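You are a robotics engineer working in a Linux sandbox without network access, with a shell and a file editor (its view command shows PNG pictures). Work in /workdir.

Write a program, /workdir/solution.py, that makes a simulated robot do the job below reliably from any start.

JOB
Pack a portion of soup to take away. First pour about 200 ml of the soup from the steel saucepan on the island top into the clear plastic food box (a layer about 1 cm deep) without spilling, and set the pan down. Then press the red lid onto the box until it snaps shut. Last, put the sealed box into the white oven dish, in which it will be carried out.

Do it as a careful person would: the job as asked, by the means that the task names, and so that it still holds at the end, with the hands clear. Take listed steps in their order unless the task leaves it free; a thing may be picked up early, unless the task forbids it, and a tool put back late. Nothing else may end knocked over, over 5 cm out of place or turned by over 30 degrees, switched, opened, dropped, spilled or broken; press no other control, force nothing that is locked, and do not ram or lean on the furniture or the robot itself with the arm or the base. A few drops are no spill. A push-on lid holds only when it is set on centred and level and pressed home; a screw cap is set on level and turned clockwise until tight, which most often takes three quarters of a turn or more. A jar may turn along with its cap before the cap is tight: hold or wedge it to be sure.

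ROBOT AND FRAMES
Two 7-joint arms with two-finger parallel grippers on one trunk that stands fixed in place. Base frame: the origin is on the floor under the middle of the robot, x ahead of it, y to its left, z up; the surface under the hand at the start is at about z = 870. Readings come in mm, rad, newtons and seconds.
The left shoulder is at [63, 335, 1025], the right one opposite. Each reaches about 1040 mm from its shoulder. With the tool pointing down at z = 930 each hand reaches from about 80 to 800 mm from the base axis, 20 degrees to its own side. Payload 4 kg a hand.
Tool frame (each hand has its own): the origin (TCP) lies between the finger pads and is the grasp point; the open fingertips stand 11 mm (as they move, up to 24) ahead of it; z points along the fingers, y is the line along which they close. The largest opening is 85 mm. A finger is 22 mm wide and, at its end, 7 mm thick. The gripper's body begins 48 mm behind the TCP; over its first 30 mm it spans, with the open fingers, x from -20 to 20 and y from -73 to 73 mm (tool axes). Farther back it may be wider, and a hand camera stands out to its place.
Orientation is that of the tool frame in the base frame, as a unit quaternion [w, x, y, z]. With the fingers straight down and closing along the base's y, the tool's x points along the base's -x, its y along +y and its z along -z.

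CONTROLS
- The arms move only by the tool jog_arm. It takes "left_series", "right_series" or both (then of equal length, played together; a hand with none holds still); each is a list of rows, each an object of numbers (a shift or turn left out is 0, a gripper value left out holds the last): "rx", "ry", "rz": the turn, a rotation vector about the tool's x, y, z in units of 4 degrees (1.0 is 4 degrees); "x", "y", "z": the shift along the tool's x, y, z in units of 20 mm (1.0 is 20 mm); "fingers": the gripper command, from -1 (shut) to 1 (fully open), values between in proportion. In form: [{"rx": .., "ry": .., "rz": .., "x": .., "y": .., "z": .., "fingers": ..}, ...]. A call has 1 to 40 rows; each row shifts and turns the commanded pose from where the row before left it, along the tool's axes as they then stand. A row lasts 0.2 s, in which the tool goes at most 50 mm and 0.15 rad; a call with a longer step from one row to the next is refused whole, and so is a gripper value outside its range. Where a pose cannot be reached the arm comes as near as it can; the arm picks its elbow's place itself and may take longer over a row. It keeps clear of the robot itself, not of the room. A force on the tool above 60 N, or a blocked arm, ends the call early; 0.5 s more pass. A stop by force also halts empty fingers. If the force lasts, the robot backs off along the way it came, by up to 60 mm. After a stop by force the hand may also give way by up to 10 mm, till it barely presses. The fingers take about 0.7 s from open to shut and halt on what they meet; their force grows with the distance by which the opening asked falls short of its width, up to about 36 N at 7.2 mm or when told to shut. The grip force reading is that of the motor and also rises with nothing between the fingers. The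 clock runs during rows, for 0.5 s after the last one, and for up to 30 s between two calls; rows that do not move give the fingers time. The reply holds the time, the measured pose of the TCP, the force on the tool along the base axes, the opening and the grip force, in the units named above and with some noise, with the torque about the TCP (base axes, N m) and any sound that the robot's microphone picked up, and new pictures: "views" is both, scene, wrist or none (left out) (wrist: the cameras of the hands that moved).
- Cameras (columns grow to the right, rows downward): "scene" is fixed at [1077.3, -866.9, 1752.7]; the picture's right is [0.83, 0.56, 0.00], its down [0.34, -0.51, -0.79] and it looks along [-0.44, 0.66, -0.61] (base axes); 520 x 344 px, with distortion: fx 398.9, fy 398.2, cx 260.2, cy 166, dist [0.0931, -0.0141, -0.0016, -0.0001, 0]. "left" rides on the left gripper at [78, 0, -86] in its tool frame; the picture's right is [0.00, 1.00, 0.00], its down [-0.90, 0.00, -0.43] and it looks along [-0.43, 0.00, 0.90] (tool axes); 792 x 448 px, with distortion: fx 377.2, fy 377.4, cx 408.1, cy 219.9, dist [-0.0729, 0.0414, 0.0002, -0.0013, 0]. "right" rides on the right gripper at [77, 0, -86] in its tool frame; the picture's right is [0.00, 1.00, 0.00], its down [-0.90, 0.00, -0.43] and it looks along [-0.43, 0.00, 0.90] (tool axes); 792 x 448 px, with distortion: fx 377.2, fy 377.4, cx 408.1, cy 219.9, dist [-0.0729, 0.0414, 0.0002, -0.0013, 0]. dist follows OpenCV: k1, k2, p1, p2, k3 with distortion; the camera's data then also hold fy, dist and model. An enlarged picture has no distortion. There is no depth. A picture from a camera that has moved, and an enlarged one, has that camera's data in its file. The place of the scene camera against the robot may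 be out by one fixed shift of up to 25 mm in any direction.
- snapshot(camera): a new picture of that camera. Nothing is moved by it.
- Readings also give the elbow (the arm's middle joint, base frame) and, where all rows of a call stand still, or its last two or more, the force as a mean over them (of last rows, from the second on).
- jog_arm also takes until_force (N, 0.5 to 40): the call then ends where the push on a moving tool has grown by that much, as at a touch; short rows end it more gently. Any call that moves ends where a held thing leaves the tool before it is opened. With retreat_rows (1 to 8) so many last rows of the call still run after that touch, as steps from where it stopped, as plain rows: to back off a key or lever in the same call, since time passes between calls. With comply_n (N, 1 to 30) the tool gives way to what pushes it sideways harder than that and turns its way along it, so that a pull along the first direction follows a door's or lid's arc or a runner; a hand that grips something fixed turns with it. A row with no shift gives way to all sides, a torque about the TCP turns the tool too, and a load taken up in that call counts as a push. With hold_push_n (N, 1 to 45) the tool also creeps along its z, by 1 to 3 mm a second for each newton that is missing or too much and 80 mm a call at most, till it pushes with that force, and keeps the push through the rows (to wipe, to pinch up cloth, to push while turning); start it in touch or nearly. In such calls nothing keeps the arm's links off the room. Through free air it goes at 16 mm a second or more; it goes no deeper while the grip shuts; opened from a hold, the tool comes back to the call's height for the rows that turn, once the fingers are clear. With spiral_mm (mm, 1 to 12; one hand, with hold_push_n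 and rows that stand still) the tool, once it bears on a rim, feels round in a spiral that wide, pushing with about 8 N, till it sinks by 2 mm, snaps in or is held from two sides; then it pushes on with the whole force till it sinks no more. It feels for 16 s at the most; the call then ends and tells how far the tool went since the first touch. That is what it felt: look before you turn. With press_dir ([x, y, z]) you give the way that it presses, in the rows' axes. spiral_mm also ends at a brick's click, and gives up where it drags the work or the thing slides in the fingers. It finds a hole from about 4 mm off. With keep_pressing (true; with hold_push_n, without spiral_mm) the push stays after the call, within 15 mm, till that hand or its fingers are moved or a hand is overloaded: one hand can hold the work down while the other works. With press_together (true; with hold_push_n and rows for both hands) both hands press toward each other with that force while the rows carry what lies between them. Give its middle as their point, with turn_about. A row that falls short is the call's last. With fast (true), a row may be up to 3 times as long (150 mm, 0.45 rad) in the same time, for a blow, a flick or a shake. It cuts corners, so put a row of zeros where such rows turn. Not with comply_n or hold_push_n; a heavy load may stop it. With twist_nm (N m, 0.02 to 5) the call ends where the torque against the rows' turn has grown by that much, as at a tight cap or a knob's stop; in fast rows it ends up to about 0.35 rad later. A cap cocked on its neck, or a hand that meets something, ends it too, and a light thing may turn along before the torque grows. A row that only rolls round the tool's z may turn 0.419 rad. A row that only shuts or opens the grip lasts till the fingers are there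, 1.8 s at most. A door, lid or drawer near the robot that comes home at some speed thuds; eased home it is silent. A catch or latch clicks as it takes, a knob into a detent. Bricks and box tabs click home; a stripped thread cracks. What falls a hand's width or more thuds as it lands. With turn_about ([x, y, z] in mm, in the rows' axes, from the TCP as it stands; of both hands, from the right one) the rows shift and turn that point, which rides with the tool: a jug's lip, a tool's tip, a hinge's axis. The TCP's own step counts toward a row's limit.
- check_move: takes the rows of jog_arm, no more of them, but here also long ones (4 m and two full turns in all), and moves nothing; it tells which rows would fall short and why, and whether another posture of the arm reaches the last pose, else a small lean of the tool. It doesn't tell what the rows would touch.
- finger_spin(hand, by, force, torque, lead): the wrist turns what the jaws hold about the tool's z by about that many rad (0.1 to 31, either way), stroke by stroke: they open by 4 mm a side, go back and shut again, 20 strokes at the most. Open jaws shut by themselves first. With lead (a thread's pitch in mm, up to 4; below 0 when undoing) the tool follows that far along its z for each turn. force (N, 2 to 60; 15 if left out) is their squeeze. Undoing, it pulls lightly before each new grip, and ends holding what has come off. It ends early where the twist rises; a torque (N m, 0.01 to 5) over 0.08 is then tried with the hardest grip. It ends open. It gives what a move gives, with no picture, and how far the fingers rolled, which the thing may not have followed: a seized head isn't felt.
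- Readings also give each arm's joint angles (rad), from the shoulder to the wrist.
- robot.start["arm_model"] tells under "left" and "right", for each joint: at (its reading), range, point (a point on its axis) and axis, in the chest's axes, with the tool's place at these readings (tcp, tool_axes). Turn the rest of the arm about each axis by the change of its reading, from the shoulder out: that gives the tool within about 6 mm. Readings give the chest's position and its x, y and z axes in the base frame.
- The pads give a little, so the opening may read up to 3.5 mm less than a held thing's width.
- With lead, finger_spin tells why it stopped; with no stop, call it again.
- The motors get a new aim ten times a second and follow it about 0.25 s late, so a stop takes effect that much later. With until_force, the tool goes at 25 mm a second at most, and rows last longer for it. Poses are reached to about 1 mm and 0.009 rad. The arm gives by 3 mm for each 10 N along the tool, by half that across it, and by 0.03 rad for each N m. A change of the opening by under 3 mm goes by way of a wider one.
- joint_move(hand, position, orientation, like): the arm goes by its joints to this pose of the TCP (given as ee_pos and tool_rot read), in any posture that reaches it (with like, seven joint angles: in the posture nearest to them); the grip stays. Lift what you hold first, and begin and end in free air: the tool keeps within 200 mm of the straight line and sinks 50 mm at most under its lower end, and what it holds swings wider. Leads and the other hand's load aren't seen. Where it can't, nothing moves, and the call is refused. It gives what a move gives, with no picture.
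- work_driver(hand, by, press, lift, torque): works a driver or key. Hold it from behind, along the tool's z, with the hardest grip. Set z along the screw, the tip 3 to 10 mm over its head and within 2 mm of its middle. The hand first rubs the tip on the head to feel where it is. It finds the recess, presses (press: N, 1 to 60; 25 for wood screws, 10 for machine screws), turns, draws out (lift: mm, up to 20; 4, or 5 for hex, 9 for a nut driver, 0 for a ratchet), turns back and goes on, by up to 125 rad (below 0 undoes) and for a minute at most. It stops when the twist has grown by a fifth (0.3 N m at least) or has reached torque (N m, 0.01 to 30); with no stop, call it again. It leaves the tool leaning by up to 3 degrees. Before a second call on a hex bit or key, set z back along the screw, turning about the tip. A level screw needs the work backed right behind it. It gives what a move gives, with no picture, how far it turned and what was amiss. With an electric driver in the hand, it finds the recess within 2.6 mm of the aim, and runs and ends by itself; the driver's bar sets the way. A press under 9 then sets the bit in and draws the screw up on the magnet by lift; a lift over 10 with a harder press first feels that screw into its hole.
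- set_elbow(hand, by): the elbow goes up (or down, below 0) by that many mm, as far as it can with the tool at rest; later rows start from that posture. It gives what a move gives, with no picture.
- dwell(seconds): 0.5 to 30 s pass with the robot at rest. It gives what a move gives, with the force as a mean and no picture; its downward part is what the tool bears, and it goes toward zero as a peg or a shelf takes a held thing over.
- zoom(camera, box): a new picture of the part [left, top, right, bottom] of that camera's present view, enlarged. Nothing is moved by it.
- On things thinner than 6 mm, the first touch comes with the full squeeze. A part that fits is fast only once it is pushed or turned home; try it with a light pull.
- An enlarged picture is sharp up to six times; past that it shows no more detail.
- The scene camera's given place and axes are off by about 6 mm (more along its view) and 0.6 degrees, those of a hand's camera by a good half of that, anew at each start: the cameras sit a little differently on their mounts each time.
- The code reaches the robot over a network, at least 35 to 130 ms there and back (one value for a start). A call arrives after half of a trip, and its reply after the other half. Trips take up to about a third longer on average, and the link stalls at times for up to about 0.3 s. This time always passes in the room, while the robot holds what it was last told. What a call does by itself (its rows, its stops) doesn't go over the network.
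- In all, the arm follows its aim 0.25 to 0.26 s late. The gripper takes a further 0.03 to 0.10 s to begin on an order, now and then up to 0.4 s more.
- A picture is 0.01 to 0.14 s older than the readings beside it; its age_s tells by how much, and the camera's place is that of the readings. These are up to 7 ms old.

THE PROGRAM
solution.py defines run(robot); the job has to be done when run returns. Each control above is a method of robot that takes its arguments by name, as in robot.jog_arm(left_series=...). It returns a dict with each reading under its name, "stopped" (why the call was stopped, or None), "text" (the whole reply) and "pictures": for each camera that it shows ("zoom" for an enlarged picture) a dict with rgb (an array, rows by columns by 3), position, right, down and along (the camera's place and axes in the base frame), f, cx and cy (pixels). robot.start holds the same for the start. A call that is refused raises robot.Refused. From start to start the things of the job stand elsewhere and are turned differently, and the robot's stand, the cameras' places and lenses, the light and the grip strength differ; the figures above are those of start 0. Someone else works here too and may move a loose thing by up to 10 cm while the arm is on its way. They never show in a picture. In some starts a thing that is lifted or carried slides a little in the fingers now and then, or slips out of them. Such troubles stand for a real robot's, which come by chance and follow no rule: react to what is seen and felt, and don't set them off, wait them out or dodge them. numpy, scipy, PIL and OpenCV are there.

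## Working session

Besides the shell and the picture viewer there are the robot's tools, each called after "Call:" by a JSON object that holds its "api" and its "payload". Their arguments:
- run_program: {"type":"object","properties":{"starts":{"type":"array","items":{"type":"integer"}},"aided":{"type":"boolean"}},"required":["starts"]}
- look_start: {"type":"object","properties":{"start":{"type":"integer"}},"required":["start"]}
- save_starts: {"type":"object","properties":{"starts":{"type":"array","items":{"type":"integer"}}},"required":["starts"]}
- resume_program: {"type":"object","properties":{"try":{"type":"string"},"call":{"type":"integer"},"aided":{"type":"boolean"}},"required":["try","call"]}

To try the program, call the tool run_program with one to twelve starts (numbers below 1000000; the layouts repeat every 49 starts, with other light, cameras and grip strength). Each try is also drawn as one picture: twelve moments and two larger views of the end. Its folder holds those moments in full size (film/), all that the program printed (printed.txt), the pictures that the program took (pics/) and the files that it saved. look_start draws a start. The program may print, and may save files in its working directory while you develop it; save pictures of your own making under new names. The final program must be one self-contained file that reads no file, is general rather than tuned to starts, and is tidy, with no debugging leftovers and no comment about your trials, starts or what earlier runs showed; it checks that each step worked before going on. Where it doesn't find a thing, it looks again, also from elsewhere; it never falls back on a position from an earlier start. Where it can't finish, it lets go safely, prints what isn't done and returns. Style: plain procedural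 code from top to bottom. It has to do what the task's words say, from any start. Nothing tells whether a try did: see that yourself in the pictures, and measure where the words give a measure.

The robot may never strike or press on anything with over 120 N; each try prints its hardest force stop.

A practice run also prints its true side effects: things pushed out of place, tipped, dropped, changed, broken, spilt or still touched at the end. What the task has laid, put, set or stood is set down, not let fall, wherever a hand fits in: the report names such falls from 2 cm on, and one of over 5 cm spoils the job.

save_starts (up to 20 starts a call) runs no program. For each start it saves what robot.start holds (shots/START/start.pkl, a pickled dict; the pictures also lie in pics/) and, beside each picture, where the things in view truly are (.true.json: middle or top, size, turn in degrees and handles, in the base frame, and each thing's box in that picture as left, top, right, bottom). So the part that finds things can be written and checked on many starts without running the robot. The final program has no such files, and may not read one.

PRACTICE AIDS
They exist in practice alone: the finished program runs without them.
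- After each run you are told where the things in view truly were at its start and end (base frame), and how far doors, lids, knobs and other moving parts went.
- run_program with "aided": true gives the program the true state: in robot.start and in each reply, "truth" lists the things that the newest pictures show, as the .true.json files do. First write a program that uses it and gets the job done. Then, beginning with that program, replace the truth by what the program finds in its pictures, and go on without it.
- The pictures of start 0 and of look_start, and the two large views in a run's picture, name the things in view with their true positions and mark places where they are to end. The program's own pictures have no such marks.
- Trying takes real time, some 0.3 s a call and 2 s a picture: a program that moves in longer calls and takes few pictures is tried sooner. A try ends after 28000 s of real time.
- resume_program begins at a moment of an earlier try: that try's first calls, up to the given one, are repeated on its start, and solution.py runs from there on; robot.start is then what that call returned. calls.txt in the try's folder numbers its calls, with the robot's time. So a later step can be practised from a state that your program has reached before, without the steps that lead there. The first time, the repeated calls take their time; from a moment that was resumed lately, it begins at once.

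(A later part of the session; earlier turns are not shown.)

```bash
cd /workdir; cat src/see.py
```

```text
# ---------------------------------------------------------------- the things

def trace(corners, step=6.0):
    """Evenly spaced points along a line, each with the level normal to its right."""
    corners = np.array(corners, float)
    run = np.concatenate([[0], np.cumsum(norm(np.diff(corners, axis=0), axis=1))])
    marks = np.arange(1, run[-1] - 1, step)
    points, ahead = (np.column_stack([np.interp(marks + more, run, axis) for axis in corners.T]) for more in (0, 0.5))
    normals = np.cross(ahead - points, UP)
    return np.stack([points, normals / norm(normals, axis=1, keepdims=True)], axis=1)


def ring(length, width, radius, height):
    """The trace of a level rectangle with round corners."""
    angles = np.radians(np.arange(0.5, 361))
    spokes = np.column_stack([np.cos(angles), np.sin(angles)])
    corners = np.sign(spokes) * [length / 2 - radius, width / 2 - radius] + radius * spokes
    return trace(np.column_stack([corners, np.full(len(corners), height)]))


PAN_RADIUS, PAN_HEIGHT = 89.0, 97.0
BOX_SIZE = (177.0, 157.0, 61.0)
LID_SIZE = (185.0, 165.0)
LID_PANEL = 13.2                          # the lid's flat top, inside its ridge
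LID_SEAT = 52.0                           # the lid's underside over the box's, once it is on
DISH_FLOOR = 5.0
RIM = {"pan": ring(174, 174, 87, 96), "box": ring(170, 150, 23, 57),
       "lid": ring(*LID_SIZE, 28, 10), "dish": ring(292, 216, 31, 60)}
EDGES = {"pan": np.vstack([trace([[-185 + 65 * side, 10 * side, 84], [-185 - 65 * side, 10 * side, 84]], 4)
                           for side in (1, -1)]),
         "box": ring(154, 134, 17, 2),
         "lid": np.zeros((0, 2, 3)),
         "dish": np.vstack([trace(np.array([[150, -64, 58], [175, -44, 58], [175, 44, 58], [150, 64, 58]]) * [side, side, 1])
                            for side in (1, -1)])}
SOUP_LINE = ring(166, 166, 83, 85)        # up to here the pan's wall mirrors the red soup
PORTION_LINE = ring(155, 135, 17, 12)
OUTLINE = {name: np.vstack([RIM[name], EDGES[name]])[:, 0] for name in RIM}
LEAST_MATCH = {"pan": 1.1, "box": 0.9, "lid": 1.2, "dish": 0.85}
LEAST_FIT = {"pan": 0.25, "box": 0.2, "lid": 0.45, "dish": 0.22}


# ---------------------------------------------------------------- seeing

def camera_pose(picture):
    pose = shift(*picture["position"])
    pose[:3, :3] = np.column_stack([picture["right"], picture["down"], picture["along"]])
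    return pose


def lens_of(picture):
    return np.array([[picture["f"], 0, picture["cx"]], [0, picture.get("fy", picture["f"]), picture["cy"]], [0, 0, 1]])


def straighten(picture):
    """A view: the picture without distortion, and the matrix that projects the base frame into it."""
    image, lens = np.float32(picture["rgb"]), lens_of(picture)
    if picture.get("dist") is not None:
        maps = cv2.initUndistortRectifyMap(lens, np.array(picture["dist"]), None, lens, image.shape[1::-1], cv2.CV_32FC1)
        image = cv2.remap(image, *maps, cv2.INTER_CUBIC, borderMode=cv2.BORDER_REPLICATE)
    return {"image": image.clip(0, 255), "projection": lens @ inv(camera_pose(picture))[:3],
            "eye": np.array(picture["position"]), "along": np.array(picture["along"]), "focal": picture["f"]}


def look(robot, camera, thing=None):
    """A new view from a camera, enlarged around the thing if that is far away."""
    first = robot.start["pictures"][camera]
    pose = tool_pose(camera) @ MOUNTS[camera] if camera in HANDS else camera_pose(first)
    if thing is not None and distance(pose, thing) > 400:
        spot = place(inv(pose) @ thing, [0, 0, 30])
        corners = (spot + [[-260, -190, 0], [260, 190, 0]]) @ lens_of(first).T / spot[2]
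        box = corners[:, :2].clip(0, first["rgb"].shape[1::-1]).astype(int)
        if (box[1] - box[0]).min() > 40:
            return straighten(robot.zoom(camera=camera, box=box.ravel().tolist())["pictures"]["zoom"])
    return straighten(robot.snapshot(camera=camera)["pictures"][camera])


def sample(view, image, poses, points):
    """The image's values at the points of a thing, for each of its poses; NaN where they lie outside the image."""
    matrices = view["projection"] @ poses
    projected = points @ matrices[:, :, :3].transpose(0, 2, 1) + matrices[:, None, :, 3]
    depth = np.maximum(projected[..., 2], 1e-3)
    columns, rows = (np.float32(projected[..., k] / depth).clip(-9, 9999) for k in (0, 1))
    return cv2.remap(image, columns, rows, cv2.INTER_LINEAR, borderValue=(np.nan,) * 4)


def layers(view, pose):
    """The logarithms of red, green and blue, and the redness, smoothed over about 1 mm at the pose's distance."""
    image = cv2.GaussianBlur(view["image"], (0, 0), max(0.6, view["focal"] / norm(pose[:3, 3] - view["eye"])))
    red, green = image[..., 0], image[..., 1]
    return np.dstack([np.log(image + 8), (red - green) / (red + green + 10)])


def lid_silhouette(eye):
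    """The lid's outline as seen from a point: the foot of the skirt in front, the round shoulder behind."""
    points, normals = RIM["lid"].swapaxes(0, 1)
    out, up = ((eye - points) * normals).sum(1, keepdims=True), (eye - points)[:, 2:]
    across = (up * normals - out * UP) / np.hypot(out, up)
    points = points * [1, 1, 0] + (out < 0) * (11 * UP + 6 * (across - normals))
    beside_tabs = (across[:, 2] > -0.1) | (np.abs(points[:, 1]) > 35)
    return np.stack([points, across], axis=1)[beside_tabs]


def portion_silhouette(eye):
    """The outline of the soup in the box as seen from a point: its bottom in front, its surface behind."""
    points, normals = PORTION_LINE.swapaxes(0, 1)
    return np.stack([points - 8 * UP * (((eye - points) * normals).sum(1, keepdims=True) > 0), normals], axis=1)


def probe(view, image, poses, lines):
    """The image's values on the lines, outside and inside of them, and ahead and behind along them."""
    normals, tangents = lines[:, 1], np.cross(UP, lines[:, 1])
    points = np.vstack([lines[:, 0] + 2.5 * way for way in (0, normals, -normals, tangents, -tangents)])
    return sample(view, image, poses, points).reshape(len(poses), 5, len(lines), -1).swapaxes(0, 1)


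def red_edge(view, image, poses, lines, contrast):
    _, outer, inner, _, _ = probe(view, image, poses, lines)
    return np.tanh((inner - outer)[..., 3] / contrast)


def pale_edge(view, image, poses, lines):
    """How clearly the image changes across the lines, where that isn't the edge of something as dark as a finger."""
    _, outer, inner, ahead, behind = probe(view, image, poses, lines)
    edge = np.tanh((norm((outer - inner)[..., :3], axis=-1) - norm((ahead - behind)[..., :3], axis=-1)) / 0.25)
    return edge * np.clip(2 + 3 * (inner - outer)[..., 0], 0, 1)


def evidence(view, image, name, poses):
    """For each pose and each point of a thing's lines, how well the image bears it out (at most 1).

    The lid and the soup end where the red ends. Pan, box and dish show a bright rim and further edges.
    """
    eye = place(inv(poses.mean(0)), view["eye"])
    if name == "lid":
        return red_edge(view, image, poses, lid_silhouette(eye), 0.25)
    on, outer, inner, _, _ = probe(view, image, poses, RIM[name])
    ridge = sum(np.tanh((on - side)[..., 1:3].mean(-1) / 0.1) for side in (outer, inner))
    support = np.hstack([ridge, pale_edge(view, image, poses, EDGES[name])]) / 2
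    if name == "dish" or name == "box" and not NOW["filled"]:
        return support
    return np.hstack([support, red_edge(view, image, poses, SOUP_LINE if name == "pan" else portion_silhouette(eye), 0.14)])


def fit(view, name, pose, spread, pivot=np.eye(4)):
    """The pose near the given one that the view bears out best, and how well it does.

    spread tells how far it may be off along and about the thing's axes, taken at the pivot.
    The camera's place along its view is fitted too.
    """
    image, free = layers(view, pose), np.diag([*spread, 4])[np.array([*spread, 4]) > 0]

    def varied(values):
        changes, steps = np.tile(np.eye(4), (len(values), 1, 1)), values @ free
        changes[:, :3, 3], changes[:, :3, :3] = steps[:, :3], Rotation.from_rotvec(steps[:, 3:6], degrees=True).as_matrix()
        return pose @ pivot @ changes @ inv(pivot)

    def support(values):
        return evidence(view, image, name, varied(values) + (values @ free)[:, 6:, None] * (shift(*view["along"]) - shift()))

    def cost(values):
        return 0.002 * (values ** 2).sum(0) - np.nan_to_num(support(values.T)).mean(1)

    first = np.random.default_rng(0).normal(size=(600, len(free))).clip(-4, 4)
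    best = differential_evolution(cost, [(-4, 4)] * len(free), init=first[np.argsort(cost(first.T))[:60]], seed=0,
                                  maxiter=40, tol=0.002, polish=False, updating="deferred", vectorized=True)
    votes = support(best.x[None])
    return varied(best.x[None])[0], np.nansum(votes) / max(np.isfinite(votes).sum(), 0.5 * votes.size)


def well_coloured(view, image, name, pose):
    """Whether it is red inside the rim, as with the pan and the lid, or not, as with the box and the dish."""
    scale, share = {"pan": (0.75, 0.5), "box": (0.93, 0.75 if NOW["filled"] else 0.2)}.get(name, (0.9, 0.5))
    redness = sample(view, image, pose[None], RIM[name][:, 0] * [scale, scale, 1])[..., 3]
    return ((redness > 0.2).sum() > share * np.isfinite(redness).sum()) == (name in ("pan", "lid"))


def candidates(view, name, centre, span):
    """Level poses around a pose and at its height, with how well their rims follow the view's edges, the best first."""
    cell, lines = max(3.0, span / 160), RIM[name]
    steps = np.arange(-span, span, cell)
    plane = shift(*centre[:3, 3])
    image = layers(view, plane)
    top = sample(view, image, np.array([plane @ shift(y=y) for y in steps]), np.outer(steps, [1, 0, 0]) + lines[0, 0] * UP)
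    top, noise = (top[..., 3:], 0.03) if name == "lid" else (top[..., :3], 0.02)
    slope = np.nan_to_num(np.gradient(top, axis=1) + 1j * np.gradient(top, axis=0))
    real, imaginary, power = (cv2.GaussianBlur(np.float32(part.sum(2)), (0, 0), 1.2)
                              for part in ((slope ** 2).real, (slope ** 2).imag, np.abs(slope) ** 2))
    reach = int(norm(lines[:, 0, :2], axis=1).max() / cell) + 2
    yaws, scores = [0] if name == "pan" else range(0, 180, 5), []
    for yaw in yaws:
        points, normals = ((lines[:, k, 0] + 1j * lines[:, k, 1]) * np.exp(1j * np.radians(yaw)) for k in (0, 1))
        kernel = np.zeros((2 * reach + 1,) * 2, complex)
        np.add.at(kernel, tuple(np.rint(part / cell + reach).astype(int) for part in (points.imag, points.real)), normals ** 2)
        scores.append(sum(cv2.filter2D(part / (power + noise ** 2), -1, np.float32(weights), borderType=cv2.BORDER_CONSTANT)
                          for part, weights in ((real, kernel.real), (imaginary, kernel.imag))) / len(lines))
    best, turned = np.max(scores, axis=0), np.argmax(scores, axis=0)
    peaks = sorted(np.argwhere((best == cv2.dilate(best, np.ones((5, 5)))) & (best > 0.3)), key=lambda at: -best[tuple(at)])
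    found = [(plane @ shift(steps[c], steps[r]) @ turn(z=yaws[turned[r, c]]), best[r, c]) for r, c in peaks[:40]]
    return [(pose, score) for pose, score in found if well_coloured(view, image, name, pose)]


def heights_of(name):
    return (6.0, LID_SEAT + 2) if name == "lid" else (0.0,)


def glimpse(view, name, centre, span):
    """A few places, well apart, where the view may show a thing."""
    places = []
    for pose, _ in candidates(view, name, standing(*centre, 0, heights_of(name)[0]), span):
        if pose[0, 3] > 0 and all(distance(pose, other) > 120 for other in places):
            places.append(pose)
    return places[:5]


def with_handle(view, pan):
    """The pan turned so that its handle lies where the view shows both of its edges, above all near the wall."""
    poses = fit(view, "pan", pan, [4, 4, 0, 0, 0, 0])[0] @ np.array([turn(z=yaw) for yaw in np.arange(0, 360, 1.5)])
    outward, inward = np.hsplit(pale_edge(view, layers(view, pan), poses, EDGES["pan"]), 2)
    votes = np.nan_to_num(np.minimum(outward, inward[:, ::-1]))
    return poses[np.argmax(votes @ np.linspace(1, 0, votes.shape[1]))]


def or_propped(view, lid, quality):
    """The fitted lid, or one that is propped up on one side if that fits clearly better."""
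    raised = toward(view["eye"], lid, TABLE + (80 if NOW["sealed"] else 35) - lid[2, 3])
    fits = [fit(view, "lid", raised @ turn(*tilt), [4, 4, 5, 4, 4, 3]) for tilt in ((20, 0), (-20, 0), (0, 20), (0, -20))]
    propped = max(fits, key=lambda found: found[1])
    return propped if propped[1] > quality + 0.07 else (lid, quality)


def pick_out(view, name, near):
    """The pose of a thing that a view from above shows somewhere around a place, or None."""
    matches = []
    for height in heights_of(name):
        for pose, score in candidates(view, name, standing(*near[:2, 3], 0, height), 330)[:3]:
            pose = with_handle(view, pose) if name == "pan" else pose
            pose, quality = fit(view, name, pose, [4, 4, 3, 3, 3, 3] if name == "lid" else [4, 4, 0, 0, 0, 3])
            DBG(f"    cand {name} s {score:.2f} q {quality:.2f} {pose[:3, 3]}")
            if quality > LEAST_FIT[name]:
                matches.append((pose, quality, score))
    if not matches:
        return None
    pose, quality, score = max(matches, key=lambda match: sum(match[1:]))
    if name == "lid":
        pose, quality = or_propped(view, pose, quality)
    return pose if score + quality > LEAST_MATCH[name] else None


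def measure(robot, camera, name, guess):
    """The pose of a thing that is expected at the guess but may have been moved, or None if it isn't seen."""
    view, starts = look(robot, camera, guess), [guess]
    for pose, _ in candidates(view, name, guess, 250)[:4]:
        twist = 0 if name == "pan" else wrap(yaw_of(pose) - yaw_of(guess), 180)
        if 10 < distance(pose, guess) < 130:
            starts.append(shift(*(pose - guess)[:3, 3]) @ guess @ turn(z=twist))
    spread = [5, 5, 1, 1.5, 1.5, 3] if name == "lid" else [5, 5, 0, 0, 0, 3]
    pose, quality = max((fit(view, name, start, spread) for start in starts), key=lambda found: found[1])
    DBG(f"    measured {name} q {quality:.2f}")
    return pose if quality > LEAST_FIT[name] else None


def in_hand(robot, camera, hand, name, hold, spread, pivot=np.eye(4)):
    """How a thing lies in a hand, by a new view of it; as before where that doesn't show it."""
    guess = tool_pose(hand) @ hold
    pose, quality = fit(look(robot, camera, guess), name, guess, spread, pivot)
    DBG(f"    held {name} q {quality:.2f}")
    return inv(tool_pose(hand)) @ pose if quality > LEAST_FIT[name] else hold
```

```bash
cd /workdir; for s in 196 209; do echo == $s; awk '/INJ/{f=1} f' runs/058_start$s/dbg.txt | cut -c1-190 | head -50; done
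```

```text
== 196
212s INJECT 18/29
232s   view left az 0 station (80, 400) cost 0.00
232s     cand lid s 0.60 q 0.54 [429.5 102.3 883.6]
232s     cand lid s 0.49 q 0.43 [422.8  84.6 878.9]
232s     cand lid s 0.49 q 0.39 [449.6  96.5 878.1]
232s     cand lid s 0.69 q 0.64 [426.7 103.6 919.4]
236s   view left az 0 station (80, 400) cost 0.00
236s     cand lid s 0.71 q 0.63 [430.4 100.  881.9]
236s     cand lid s 0.65 q 0.66 [429.3 102.8 913.5]
236s found lid [428.8 104.3 904.3] 27 #25 err [-1.8  1.3  2.8] rot [-24.8  -0.4  -0.1]
236s lid plan left [ 0.6  0.1  0.2  1.6 -0.3  1.1 -0.8]
243s     measured lid q 0.75
243s   measure lid #26 err [5.9 2.5 0.9] rot [24.3 -0.3  0.8]
245s     measured lid q 0.63
245s   measure lid #27 err [5.5 2.7 1.2] rot [23.9 -1.   1.1]
252s pinch at -2.4
261s   view left az 0 station (80, 400) cost 0.00
261s     cand lid s 0.68 q 0.67 [428.8  89.6 883.7]
261s     cand lid s 0.72 q 0.66 [426.6  91.2 915.1]
261s found lid [425.9  92.5 904.2] 37 #28 err [-1.4  1.7  0.7] rot [-26.3   0.3  -0.3]
261s lid plan left [ 0.6  0.1  0.1  1.6 -0.2  1.  -1. ]
268s     measured lid q 0.75
268s   measure lid #29 err [ 6.5  2.8 -1.5] rot [25.3 -0.9  0.2]
270s     measured lid q 0.59
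270s   measure lid #30 err [ 6.5  4.1 -0.7] rot [24.4 -1.4 -0.1]
277s pinch at -1.5
286s   view left az 0 station (80, 400) cost 0.00
286s     cand lid s 0.73 q 0.71 [415.5  90.3 883.7]
286s     cand lid s 0.69 q 0.70 [413.6  91.4 913.7]
286s found lid [415.5  90.3 883.7] 47 #31 err [ -0.2  -0.8 -16.8] rot [-12.    1.   -0.4]
296s   view right az 0 station (80, 400) cost 0.00
296s     cand box s 0.72 q 0.60 [525.6 -10.4 870. ]
296s     cand box s 0.57 q 0.14 [419.7  84.5 870. ]
296s     cand box s 0.41 q 0.08 [405.9 116.6 870. ]
296s found box [525.6 -10.4 870. ] 92 #32 err [ 2.5 -2.7  0. ] rot [ 0.   0.  -0.3]
296s lid plan left [ 0.5  0.3 -0.1  1.4 -0.   1.2 -1.4]
310s     measured lid q 0.65
310s   measure lid #33 err [  7.1   3.  -16. ] rot [12.8 -2.8  0.5]
312s     measured lid q 0.56
312s   measure lid #34 err [ 20.2   4.9 -14. ] rot [17.4  0.8 -1.6]
317s pinch at 19.0
326s   view left az 0 station (80, 400) cost 0.00
326s     cand lid s 0.72 q 0.72 [415.6  90.  883.2]
326s     cand lid s 0.71 q 0.72 [413.4  91.  913.3]
326s found lid [415.6  90.  883.2] 47 #35 err [ -0.4  -1.1 -17.3] rot [-12.    0.1  -0.3]
336s   view right az 0 station (80, 400) cost 0.00
336s     cand box s 0.72 q 0.59 [525.6 -10.3 870. ]
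336s     cand box s 0.57 q 0.14 [425.7  90.3 870. ]
336s     cand box s 0.42 q 0.09 [411.3 109.3 870. ]
336s found box [525.6 -10.3 870. ] 92 #36 err [ 2.6 -2.7  0. ] rot [ 0.   0.  -0.3]
== 209
182s INJECT 9/23
199s   view left az 0 station (80, 400) cost 0.00
199s     cand lid s 0.89 q 0.79 [372.9 220.2 876.8]
199s     cand lid s 0.59 q 0.48 [365.  209.7 924.9]
199s     cand lid s 0.56 q 0.51 [358.7 246.4 923.9]
199s     cand lid s 0.33 q 0.35 [352.8  86.2 921.2]
199s found lid [372.9 220.2 876.8] 10 #17 err [1.9 7.9 2.1] rot [1.5 1.3 0.4]
203s   view left az 0 station (80, 400) cost 0.00
203s     cand box s 0.89 q 0.69 [378.5  34.  870. ]
203s     cand box s 0.63 q 0.08 [134.6 -77.3 870. ]
203s     cand box s 0.60 q 0.08 [134.4 -60.9 870. ]
203s found box [378.5  34.  870. ] 79 #18 err [ 7.5 -2.1  0. ] rot [0.  0.  0.5]
203s lid plan left [ 0.5  0.1 -0.1  1.6  0.1  1.3 -0.8]
209s     measured lid q 0.82
209s   measure lid #19 err [ 2.3 -7.1  2.5] rot [-1.  -1.6  0.7]
210s     measured lid q 0.81
210s   measure lid #20 err [ 2.6 -6.3  2.6] rot [-0.8 -1.4  0.5]
220s   view left az 0 station (80, 400) cost 0.00
220s     cand lid s 0.89 q 0.79 [373.4 220.2 876.2]
220s     cand lid s 0.44 q 0.32 [400.3  31.1 876.2]
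220s     cand lid s 0.39 q 0.38 [367.6  47.6 873.2]
220s     cand lid s 0.58 q 0.48 [369.8 204.5 924. ]
220s     cand lid s 0.56 q 0.51 [363.  241.4 924.3]
220s     cand lid s 0.33 q 0.34 [354.7  82.  920.6]
220s found lid [373.4 220.2 876.2] 10 #21 err [2.3 7.9 1.6] rot [0.8 1.4 0.3]
223s   view left az 0 station (80, 400) cost 0.00
223s     cand box s 0.89 q 0.68 [378.5  34.4 870. ]
223s     cand box s 0.63 q 0.09 [134.7 -77.  870. ]
223s     cand box s 0.60 q 0.07 [134.6 -60.6 870. ]
223s found box [378.5  34.4 870. ] 79 #22 err [ 7.9 -2.   0. ] rot [0.  0.  0.5]
223s lid plan left [ 0.5  0.1 -0.1  1.6  0.1  1.3 -0.8]
229s     measured lid q 0.82
229s   measure lid #23 err [ 2.6 -7.2  2. ] rot [-0.5 -1.9  0.7]
231s     measured lid q 0.73
231s   measure lid #24 err [ 4.4 -6.2  1.9] rot [-1.3 -0.7  0.8]
240s   view left az 0 station (80, 400) cost 0.00
240s     cand lid s 0.89 q 0.79 [373.3 219.9 877.2]
240s     cand lid s 0.39 q 0.38 [367.7  47.7 873. ]
240s     cand lid s 0.58 q 0.48 [369.7 204.3 924.6]
240s     cand lid s 0.56 q 0.50 [362.9 241.6 924.4]
240s     cand lid s 0.33 q 0.34 [356.2  81.6 921.5]
240s found lid [373.3 219.9 877.2] 10 #25 err [2.3 7.5 2.5] rot [0.8 1.4 0.4]
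244s   view left az 0 station (80, 400) cost 0.00
244s     cand box s 0.89 q 0.68 [378.8  34.1 870. ]
244s     cand box s 0.63 q 0.08 [134.8 -76.9 870. ]
244s     cand box s 0.60 q 0.08 [134.2 -60.9 870. ]
244s found box [378.8  34.1 870. ] 79 #26 err [ 7.7 -2.4  0. ] rot [0.  0.  0.5]
244s lid plan left [ 0.5  0.1 -0.1  1.6  0.1  1.3 -0.8]
250s     measured lid q 0.81
250s   measure lid #27 err [ 1.8 -6.9  3.2] rot [-1.2 -2.1  0.6]
```

```bash
cd /workdir; for s in 211 213; do echo == $s; awk '/INJ/{f=1} f' runs/058_start$s/dbg.txt | grep -v "cand\|view\|measured" | cut -c1-170 | head -70; done; cat pm.py; ls runs/058_start209/pics | head -60
```

```text
== 211
172s INJECT 11/23
198s found lid [411.   92.9 907.1] 160 #19 err [ 0.3 -0.8  6.6] rot [22.6  0.6  0.3]
207s found box [ 422.  -106.3  870. ] 113 #20 err [1.  8.2 0. ] rot [0.  0.  0.3]
207s lid plan left [ 0.4  0.2 -0.1  1.4 -0.4  1.4 -0.1]
218s   measure lid #21 err [-0.8 -2.3  6.1] rot [22.2  0.7  0.1]
220s   measure lid #22 err [ 0.5 -2.1  6.1] rot [22.1  0.6  0.4]
227s pinch at -6.6
235s found lid [412.   96.4 878.7] 161 #23 err [-0.8 -2.9  4.2] rot [ 0.3 -1.2  0.3]
245s found box [ 422.4 -105.8  870. ] 113 #24 err [1.3 7.7 0. ] rot [0.  0.  0.4]
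245s lid plan right [ 0.5  0.5 -0.7  1.3  0.3  1.5  1.7]
252s   measure lid #25 err [-6.5  3.   4.2] rot [ 0.7 -0.4  0.1]
254s   measure lid #26 err [-7.4  2.4  4. ] rot [-0.3 -1.   0.2]
262s pinch at -3.9
263s lid pinched True w 11.7 None
263s INJECT 15/17
286s found lid [ 411.8 -109.9  925.4] 118 #28 err [ 1.6  5.  -8.1] rot [-3.6  4.7  0.8]
298s press from 970.1
305s pressed to 968.7 F [-5.0, -2.1, 37.0]
307s lid plan right [ 0.1  0.  -0.6  1.6  0.1  1.4  1.4]
313s   measure lid #29 err [-14.1   0.3  -8. ] rot [-4.6  5.7  0.1]
315s   measure lid #30 err [-14.7   0.2  -7.3] rot [-6.1  6.2  0.9]
321s pinch at 8.6
323s lid pinched True w 12.0 None
323s INJECT 4/9
336s found lid [ 403.6 -114.6  925.3] 116 #31 err [ 1.   5.5 -8.2] rot [-4.2  3.9  0.6]
336s lid plan right [ 0.4  0.4 -0.4  1.2  0.2  1.5  1.3]
343s   measure lid #32 err [13.6  0.2 -8. ] rot [ 5.  -5.  -0.8]
345s   measure lid #33 err [18.1  0.7 -7.8] rot [ 3.3 -3.1 -2.4]
352s pinch at 7.0
361s found lid [ 385.2 -117.2  925.7] 113 #34 err [ 0.1  6.2 -6.8] rot [-4.5  5.7  0.9]
361s lid plan right [ 0.6  0.3 -0.1  1.3  0.1  1.5  1.3]
369s   measure lid #35 err [14.6 -0.6 -6.2] rot [ 6.  -5.4  0.3]
371s   measure lid #36 err [16.5 -0.1 -5.7] rot [ 5.  -4.1 -2.7]
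377s pinch at 4.4
387s found lid [ 382.6 -114.8  926.1] 111 #37 err [ 0.6  6.6 -6.4] rot [-5.5  6.4  0.5]
387s lid plan right [ 0.6  0.3 -0.   1.3  0.1  1.5  1.3]
394s   measure lid #38 err [13.4 -0.9 -4.1] rot [ 6.4 -5.  -1.1]
397s   measure lid #39 err [17.  0. -5.] rot [ 5.  -2.9 -2.7]
404s pinch at 3.3
414s found lid [ 396.1 -107.5  924.5] 112 #40 err [ 0.7  6.  -4. ] rot [-4.5  3.4  0.8]
414s lid plan right [0.7 0.3 0.1 1.2 0.1 1.5 1.4]
422s   measure lid #41 err [ 9.7 -0.  -2.4] rot [ 4.4 -2.7 -0.8]
424s   measure lid #42 err [12.7 -0.2 -2. ] rot [ 3.9 -0.8 -1.9]
431s pinch at -3.6
442s found lid [ 393.7 -108.3  924. ] 113 #43 err [ 0.2  6.7 -4.5] rot [-3.6  3.1  1.1]
442s lid plan right [0.7 0.3 0.2 1.2 0.  1.5 1.4]
450s   measure lid #44 err [10.3 -0.8 -3.4] rot [ 4.8 -3.2 -0.6]
452s   measure lid #45 err [14.3 -0.5 -2.6] rot [ 3.9 -0.6 -2.2]
460s pinch at -3.7
470s found lid [ 392.7 -109.6  922.7] 115 #46 err [ 1.2  6.3 -5.8] rot [-3.8  2.5  0.5]
470s lid plan right [ 0.6  0.3 -0.1  1.2  0.1  1.5 -1.7]
480s   measure lid #47 err [-10.1   3.4  -6.2] rot [ 3.8 -3.5  0.7]
482s   measure lid #48 err [-9.9  7.4 -5.1] rot [ 1.5 -5.2  3.8]
488s pinch at 6.2
489s lid pinched True w 12.0 None
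489s INJECT 6/15
505s found lid [ 437.8 -109.2  923.7] 118 #49 err [ 1.8  6.1 -5.8] rot [ 5.3 -2.6 -0.4]
517s press from 967.7
525s pressed to 966.9 F [-6.5, -3.4, 41.8]
527s lid plan right [ 0.4  0.2 -0.1  1.4 -0.   1.6  1.5]
534s   measure lid #50 err [-10.2   2.6  -5.5] rot [ 5.5 -2.9 -0.2]
536s   measure lid #51 err [-9.4  2.3 -4.9] rot [ 4.6 -2.2 -0.1]
543s pinch at 1.6
554s found lid [ 434.6 -112.4  924.2] 117 #52 err [ 3.   6.8 -6.3] rot [ 3.3 -4.1  0.3]
566s press from 967.5
573s pressed to 966.6 F [-6.0, -4.4, 37.4]
574s lid plan right [ 0.2  0.2 -0.3  1.5 -0.   1.6  1.5]
582s   measure lid #53 err [-9.2  2.2 -5.7] rot [ 3.5 -4.6 -0. ]
584s   measure lid #54 err [-10.    2.1  -5.4] rot [ 3.2 -4.6  0.2]
591s pinch at 2.6
== 213
161s INJECT 23/23
187s found lid [645.   91.9 907.2] 114 #19 err [-2.2 -0.5 -3.3] rot [-12.4  -5.6 -79.7]
187s lid plan right [ 0.5  0.8 -0.2  0.6 -0.1  1.6  1.4]
198s   measure lid #20 NONE
207s found lid [646.2  91.9 907. ] 13 #21 err [ 3.3  0.2 -3.5] rot [-12.8  19.2   2.3]
207s lid plan left [ 0.3  0.6  0.2  0.9 -0.3  1.5 -0.4]
212s   measure lid #22 err [-2.6 -0.4 -5.1] rot [-13.2  18.4   1.5]
214s   measure lid #23 err [-2.4 -1.1 -5. ] rot [-13.3  18.2   1.7]
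221s pinch at 2.0
222s lid pinched True w 11.7 None
222s INJECT 9/11
234s found lid [641.  116.1 883.8] 2 #24 err [  3.   -1.  -21.7] rot [-12.3   9.4   2.4]
237s found box [549.   10.8 870. ] 7 #25 err [3.2 1.4 0. ] rot [0.  0.  0.4]
237s lid plan left [ 0.   0.9 -0.3  0.5  0.   1.9 -0.3]
244s   measure lid #26 err [-14.1  -2.1 -18.3] rot [-14.1  11.2   1.8]
245s   measure lid #27 err [-23.3  -2.8 -16.5] rot [-16.1  11.    2. ]
251s pinch at 11.7
259s found lid [626.7 122.8 903.8] 169 #28 err [-2.5 -1.3 -0.7] rot [25.6 -0.5  0.3]
259s lid plan left [ 0.2  0.8 -0.1  0.6 -0.3  1.8 -0.2]
265s   measure lid #29 err [-0.1  0.4  0.3] rot [25.2 -0.6  0.1]
267s   measure lid #30 err [0.9 0.2 0.4] rot [24.8 -0.8  0.2]
274s pinch at -3.4
275s lid pinched True w 12.0 None
275s INJECT 37/41
296s found lid [650.6 101.7 902.9] 131 #31 err [-3.3  9.3 -2.6] rot [-16.  -15.6 -79.4]
import sys,glob
from PIL import Image,ImageDraw
d=sys.argv[1]; a,b=int(sys.argv[2]),int(sys.argv[3])
fs=[f for f in sorted(glob.glob(f'runs/{d}/pics/*.png')) if a<=int(f.split('/')[-1][:3])<=b]
W,H=480,272
m=Image.new('RGB',(W*4,H*((len(fs)+3)//4)))
for i,f in enumerate(fs):
    im=Image.open(f).convert('RGB').resize((W,H))
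    ImageDraw.Draw(im).text((4,4),f.split('/')[-1],fill='yellow'); m.paste(im,(i%4*W,i//4*H))
m.save('view/'+(sys.argv[4] if len(sys.argv)>4 else 'pm')+'.png')
000_left.json
000_left.png
000_right.json
000_right.png
000_scene.json
000_scene.png
005_scene.json
005_scene.png
008_right.json
008_right.png
011_scene.json
011_scene.png
014_left.json
014_left.png
015_zoom.json
015_zoom.png
022_right.json
022_right.png
024_right.json
024_right.png
035_zoom.json
035_zoom.png
039_zoom.json
039_zoom.png
040_right.json
040_right.png
060_right.json
060_right.png
072_scene.json
072_scene.png
075_left.json
075_left.png
078_left.json
078_left.png
083_left.json
083_left.png
085_left.json
085_left.png
098_left.json
098_left.png
101_left.json
101_left.png
105_left.json
105_left.png
108_left.json
108_left.png
114_left.json
114_left.png
118_left.json
118_left.png
122_left.json
122_left.png
124_left.json
124_left.png
131_left.json
131_left.png
134_left.json
134_left.png
139_left.json
139_left.png
```

```bash
cd /workdir; python3 pm.py 058_start209 98 139 a; sed -n 98,114p runs/058_start209/calls.txt | cut -c1-260; ls runs/058_start196/pics/*.png | tail -32 | tr '\n' ' '; grep -v "cand\|view\|measured" runs/058_start209/dbg.txt | sed -n 1,45p | cut -c1-160 | grep -v tilt
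```

```text
98 229.3 s snapshot
99 230.9 s jog_arm
100 231.0 s snapshot
101 233.8 s jog_arm
102 234.6 s jog_arm
103 236.0 s jog_arm
104 237.5 s jog_arm
105 240.1 s joint_move
106 240.2 s snapshot
107 242.1 s jog_arm
108 243.6 s joint_move
109 243.7 s snapshot
110 245.6 s jog_arm
111 248.5 s joint_move
112 249.5 s jog_arm
113 249.6 s snapshot
114 251.2 s jog_arm
runs/058_start196/pics/182_left.png runs/058_start196/pics/187_right.png runs/058_start196/pics/191_right.png runs/058_start196/pics/193_right.png runs/058_start196/pics/202_left.png runs/058_start196/pics/207_right.png runs/058_start196/pics/211_right.png runs/058_start196/pics/213_right.png runs/058_start196/pics/222_left.png runs/058_start196/pics/226_right.png runs/058_start196/pics/230_right.png runs/058_start196/pics/232_right.png runs/058_start196/pics/241_left.png runs/058_start196/pics/246_right.png runs/058_start196/pics/250_right.png runs/058_start196/pics/252_right.png runs/058_start196/pics/261_left.png runs/058_start196/pics/265_right.png runs/058_start196/pics/269_right.png runs/058_start196/pics/271_right.png runs/058_start196/pics/280_left.png runs/058_start196/pics/284_right.png runs/058_start196/pics/290_left.png runs/058_start196/pics/292_left.png runs/058_start196/pics/299_left.png runs/058_start196/pics/303_right.png runs/058_start196/pics/308_right.png runs/058_start196/pics/310_right.png runs/058_start196/pics/318_left.png runs/058_start196/pics/323_right.png runs/058_start196/pics/327_right.png runs/058_start196/pics/329_right.png 16s found pan [ 421.4 -374.4  870. ] -85 #2 err [-6.5 -2.2 -0.5] rot [0.  0.  0.1]
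24s found box [378.3  33.9 870. ] 79 #4 err [ 7.4 -2.   0. ] rot [0.  0.  0.4]
24s plan right heading -45 pan yaw -85 swivel 0 [ 0.4  0.3 -0.2  1.6  0.5  1.6 -2.2]
40s   measure pan #6 err [-4.   4.9 -0.5] rot [ 0.   0.  -0.8]
42s   measure pan #7 err [-3.4  4.3 -0.5] rot [ 0.  0. -0.]
48s pan touched at 0.3
57s   pan w 20.3 g 20.9 of 20.5 F [0.0, -0.4, -11.3] None
60s   pan w 20.3 g 21.4 of 20.5 F [0.3, 0.1, -12.0] None
71s   pan w 20.3 g 20.5 of 20.5 F [-0.3, 0.7, -12.5] None
71s #10 err [-0.7  0.8 -0.3] rot [-0.6  0.6  0.8] clearance 102
112s   pan w 20.7 g 21.0 of 20.5 F [0.1, 0.1, -10.1] None
122s dosed 1.98 #11 err [-0.9  0.   0.2] rot [-0.3  0.4  0.5] clearance 99
131s   pan w 20.6 g 20.4 of 20.5 F [-0.3, -0.8, -9.8] None
141s pan low, load 9.2; down 925.4 [0.3, -0.8, -5.2]
160s found lid [341.  277.6 876. ] 0 #13 err [0.6 7.6 1.5] rot [-0.4  1.   0.3]
164s found box [378.7  34.  870. ] 79 #14 err [ 7.6 -2.3  0. ] rot [0.  0.  0.4]
164s lid plan left [ 0.1 -0.  -0.3  1.8  0.   1.3 -0.4]
171s   measure lid #15 err [ 2.6 -6.6  1.5] rot [ 0.2 -0.9  0.5]
173s   measure lid #16 err [ 2.4 -6.2  1.7] rot [-0.2 -0.4  0.4]
180s pinch at -2.3
182s lid pinched True w 12.0 None
182s INJECT 9/23
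199s found lid [372.9 220.2 876.8] 10 #17 err [1.9 7.9 2.1] rot [1.5 1.3 0.4]
203s found box [378.5  34.  870. ] 79 #18 err [ 7.5 -2.1  0. ] rot [0.  0.  0.5]
203s lid plan left [ 0.5  0.1 -0.1  1.6  0.1  1.3 -0.8]
209s   measure lid #19 err [ 2.3 -7.1  2.5] rot [-1.  -1.6  0.7]
210s   measure lid #20 err [ 2.6 -6.3  2.6] rot [-0.8 -1.4  0.5]
220s found lid [373.4 220.2 876.2] 10 #21 err [2.3 7.9 1.6] rot [0.8 1.4 0.3]
223s found box [378.5  34.4 870. ] 79 #22 err [ 7.9 -2.   0. ] rot [0.  0.  0.5]
223s lid plan left [ 0.5  0.1 -0.1  1.6  0.1  1.3 -0.8]
229s   measure lid #23 err [ 2.6 -7.2  2. ] rot [-0.5 -1.9  0.7]
231s   measure lid #24 err [ 4.4 -6.2  1.9] rot [-1.3 -0.7  0.8]
240s found lid [373.3 219.9 877.2] 10 #25 err [2.3 7.5 2.5] rot [0.8 1.4 0.4]
244s found box [378.8  34.1 870. ] 79 #26 err [ 7.7 -2.4  0. ] rot [0.  0.  0.5]
244s lid plan left [ 0.5  0.1 -0.1  1.6  0.1  1.3 -0.8]
```

View /workdir/view/a.png

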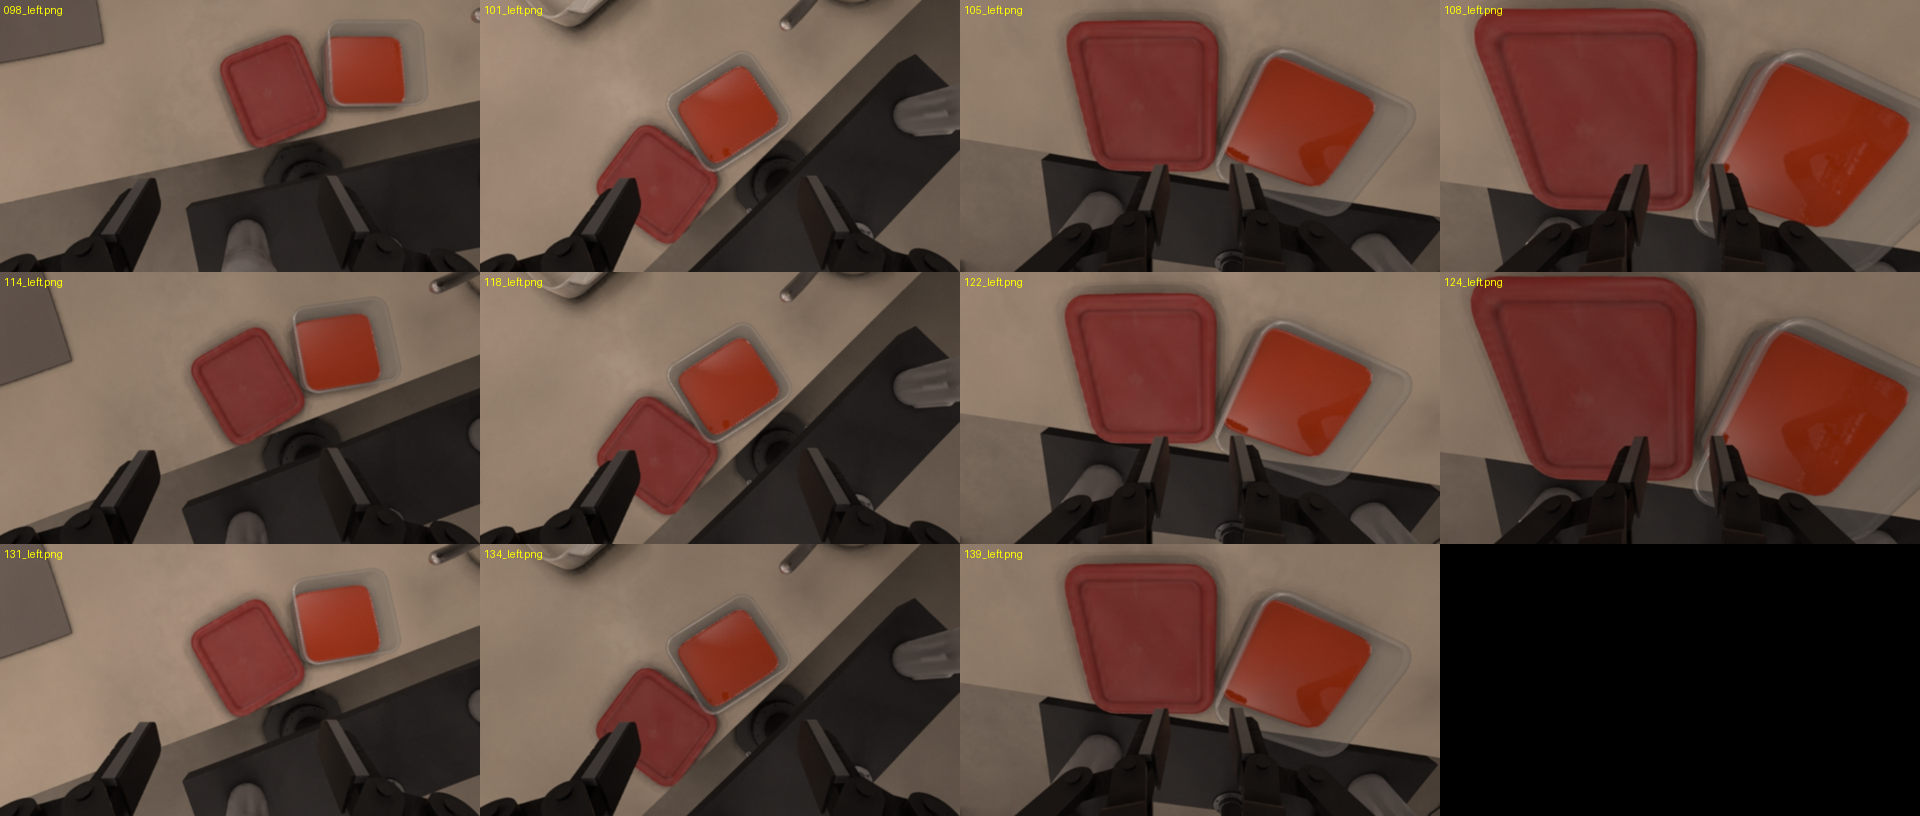

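```bash
cd /workdir; ls runs/058_start196/pics/*.png | sed 's/.*\///' | tr '\n' ' '; python3 pm.py 058_start196 120 193 a;  ls runs/058_start211/pics/*.png | sed 's/.*\///' | tr '\n' ' '; python3 pm.py 058_start211 88 182 b; python3 pm.py 058_start213 85 400 c; for s in 196 211 213; do tail -12 runs/058_start$s/*.txt | grep -i "lid\b" | tail -3| cut -c1-250; done; cat off.py
```

```text
000_left.png 000_right.png 000_scene.png 005_scene.png 008_right.png 011_scene.png 015_left.png 016_zoom.png 022_right.png 025_right.png 034_right.png 046_right.png 049_right.png 050_zoom.png 056_right.png 058_right.png 070_zoom.png 073_zoom.png 074_right.png 087_right.png 089_right.png 100_scene.png 103_left.png 108_right.png 113_left.png 116_left.png 127_left.png 131_left.png 135_left.png 137_left.png 146_left.png 151_left.png 153_left.png 162_left.png 167_right.png 172_left.png 175_left.png 182_left.png 187_right.png 191_right.png 193_right.png 202_left.png 207_right.png 211_right.png 213_right.png 222_left.png 226_right.png 230_right.png 232_right.png 241_left.png 246_right.png 250_right.png 252_right.png 261_left.png 265_right.png 269_right.png 271_right.png 280_left.png 284_right.png 290_left.png 292_left.png 299_left.png 303_right.png 308_right.png 310_right.png 318_left.png 323_right.png 327_right.png 329_right.png 000_left.png 000_right.png 000_scene.png 005_scene.png 008_right.png 011_scene.png 014_right.png 018_right.png 019_zoom.png 024_right.png 026_right.png 037_zoom.png 040_zoom.png 041_right.png 061_right.png 073_scene.png 076_left.png 081_right.png 086_right.png 088_right.png 102_left.png 105_left.png 110_right.png 116_left.png 118_left.png 127_left.png 132_right.png 136_right.png 139_right.png 151_left.png 156_right.png 174_right.png 177_right.png 188_right.png 192_right.png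 194_right.png 203_right.png 207_right.png 210_right.png 218_right.png 223_right.png 225_right.png 234_right.png 238_right.png 240_right.png 249_right.png 253_right.png 255_right.png 264_right.png 268_right.png 270_right.png 281_right.png 300_right.png 302_right.png 311_right.png 329_right.png 331_right.png import json,numpy as np,cv2,glob,sys,pickle
from PIL import Image
np.set_printoptions(precision=1,suppress=True,linewidth=200)
def DBG(s): 
    if VERB[0]: print(s)
VERB=[1]
exec(''.join(open(f'/workdir/src/{n}.py').read() for n in ('core','see','job')))
def pic(run,n):
    f=glob.glob(f'/workdir/runs/{run}/pics/{n:03d}_*.png')[0]
    d=json.load(open(f[:-3]+'json')); d['rgb']=np.array(Image.open(f).convert('RGB')); return d
def draw(view,items,out,scale=1):
    im=cv2.resize(view['image'].astype(np.uint8),None,fx=scale,fy=scale,interpolation=cv2.INTER_CUBIC)
    for pts,col in items:
        p=np.c_[pts,np.ones(len(pts))]@view['projection'].T
        for u,v in p[:,:2]/p[:,2:]: cv2.circle(im,(int((u+.5)*scale),int((v+.5)*scale)),1,col,-1)
    if out: Image.fromarray(im).save(out)
    return imtail: option used in invalid context -- 1
tail: option used in invalid context -- 1
tail: option used in invalid context -- 1
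```

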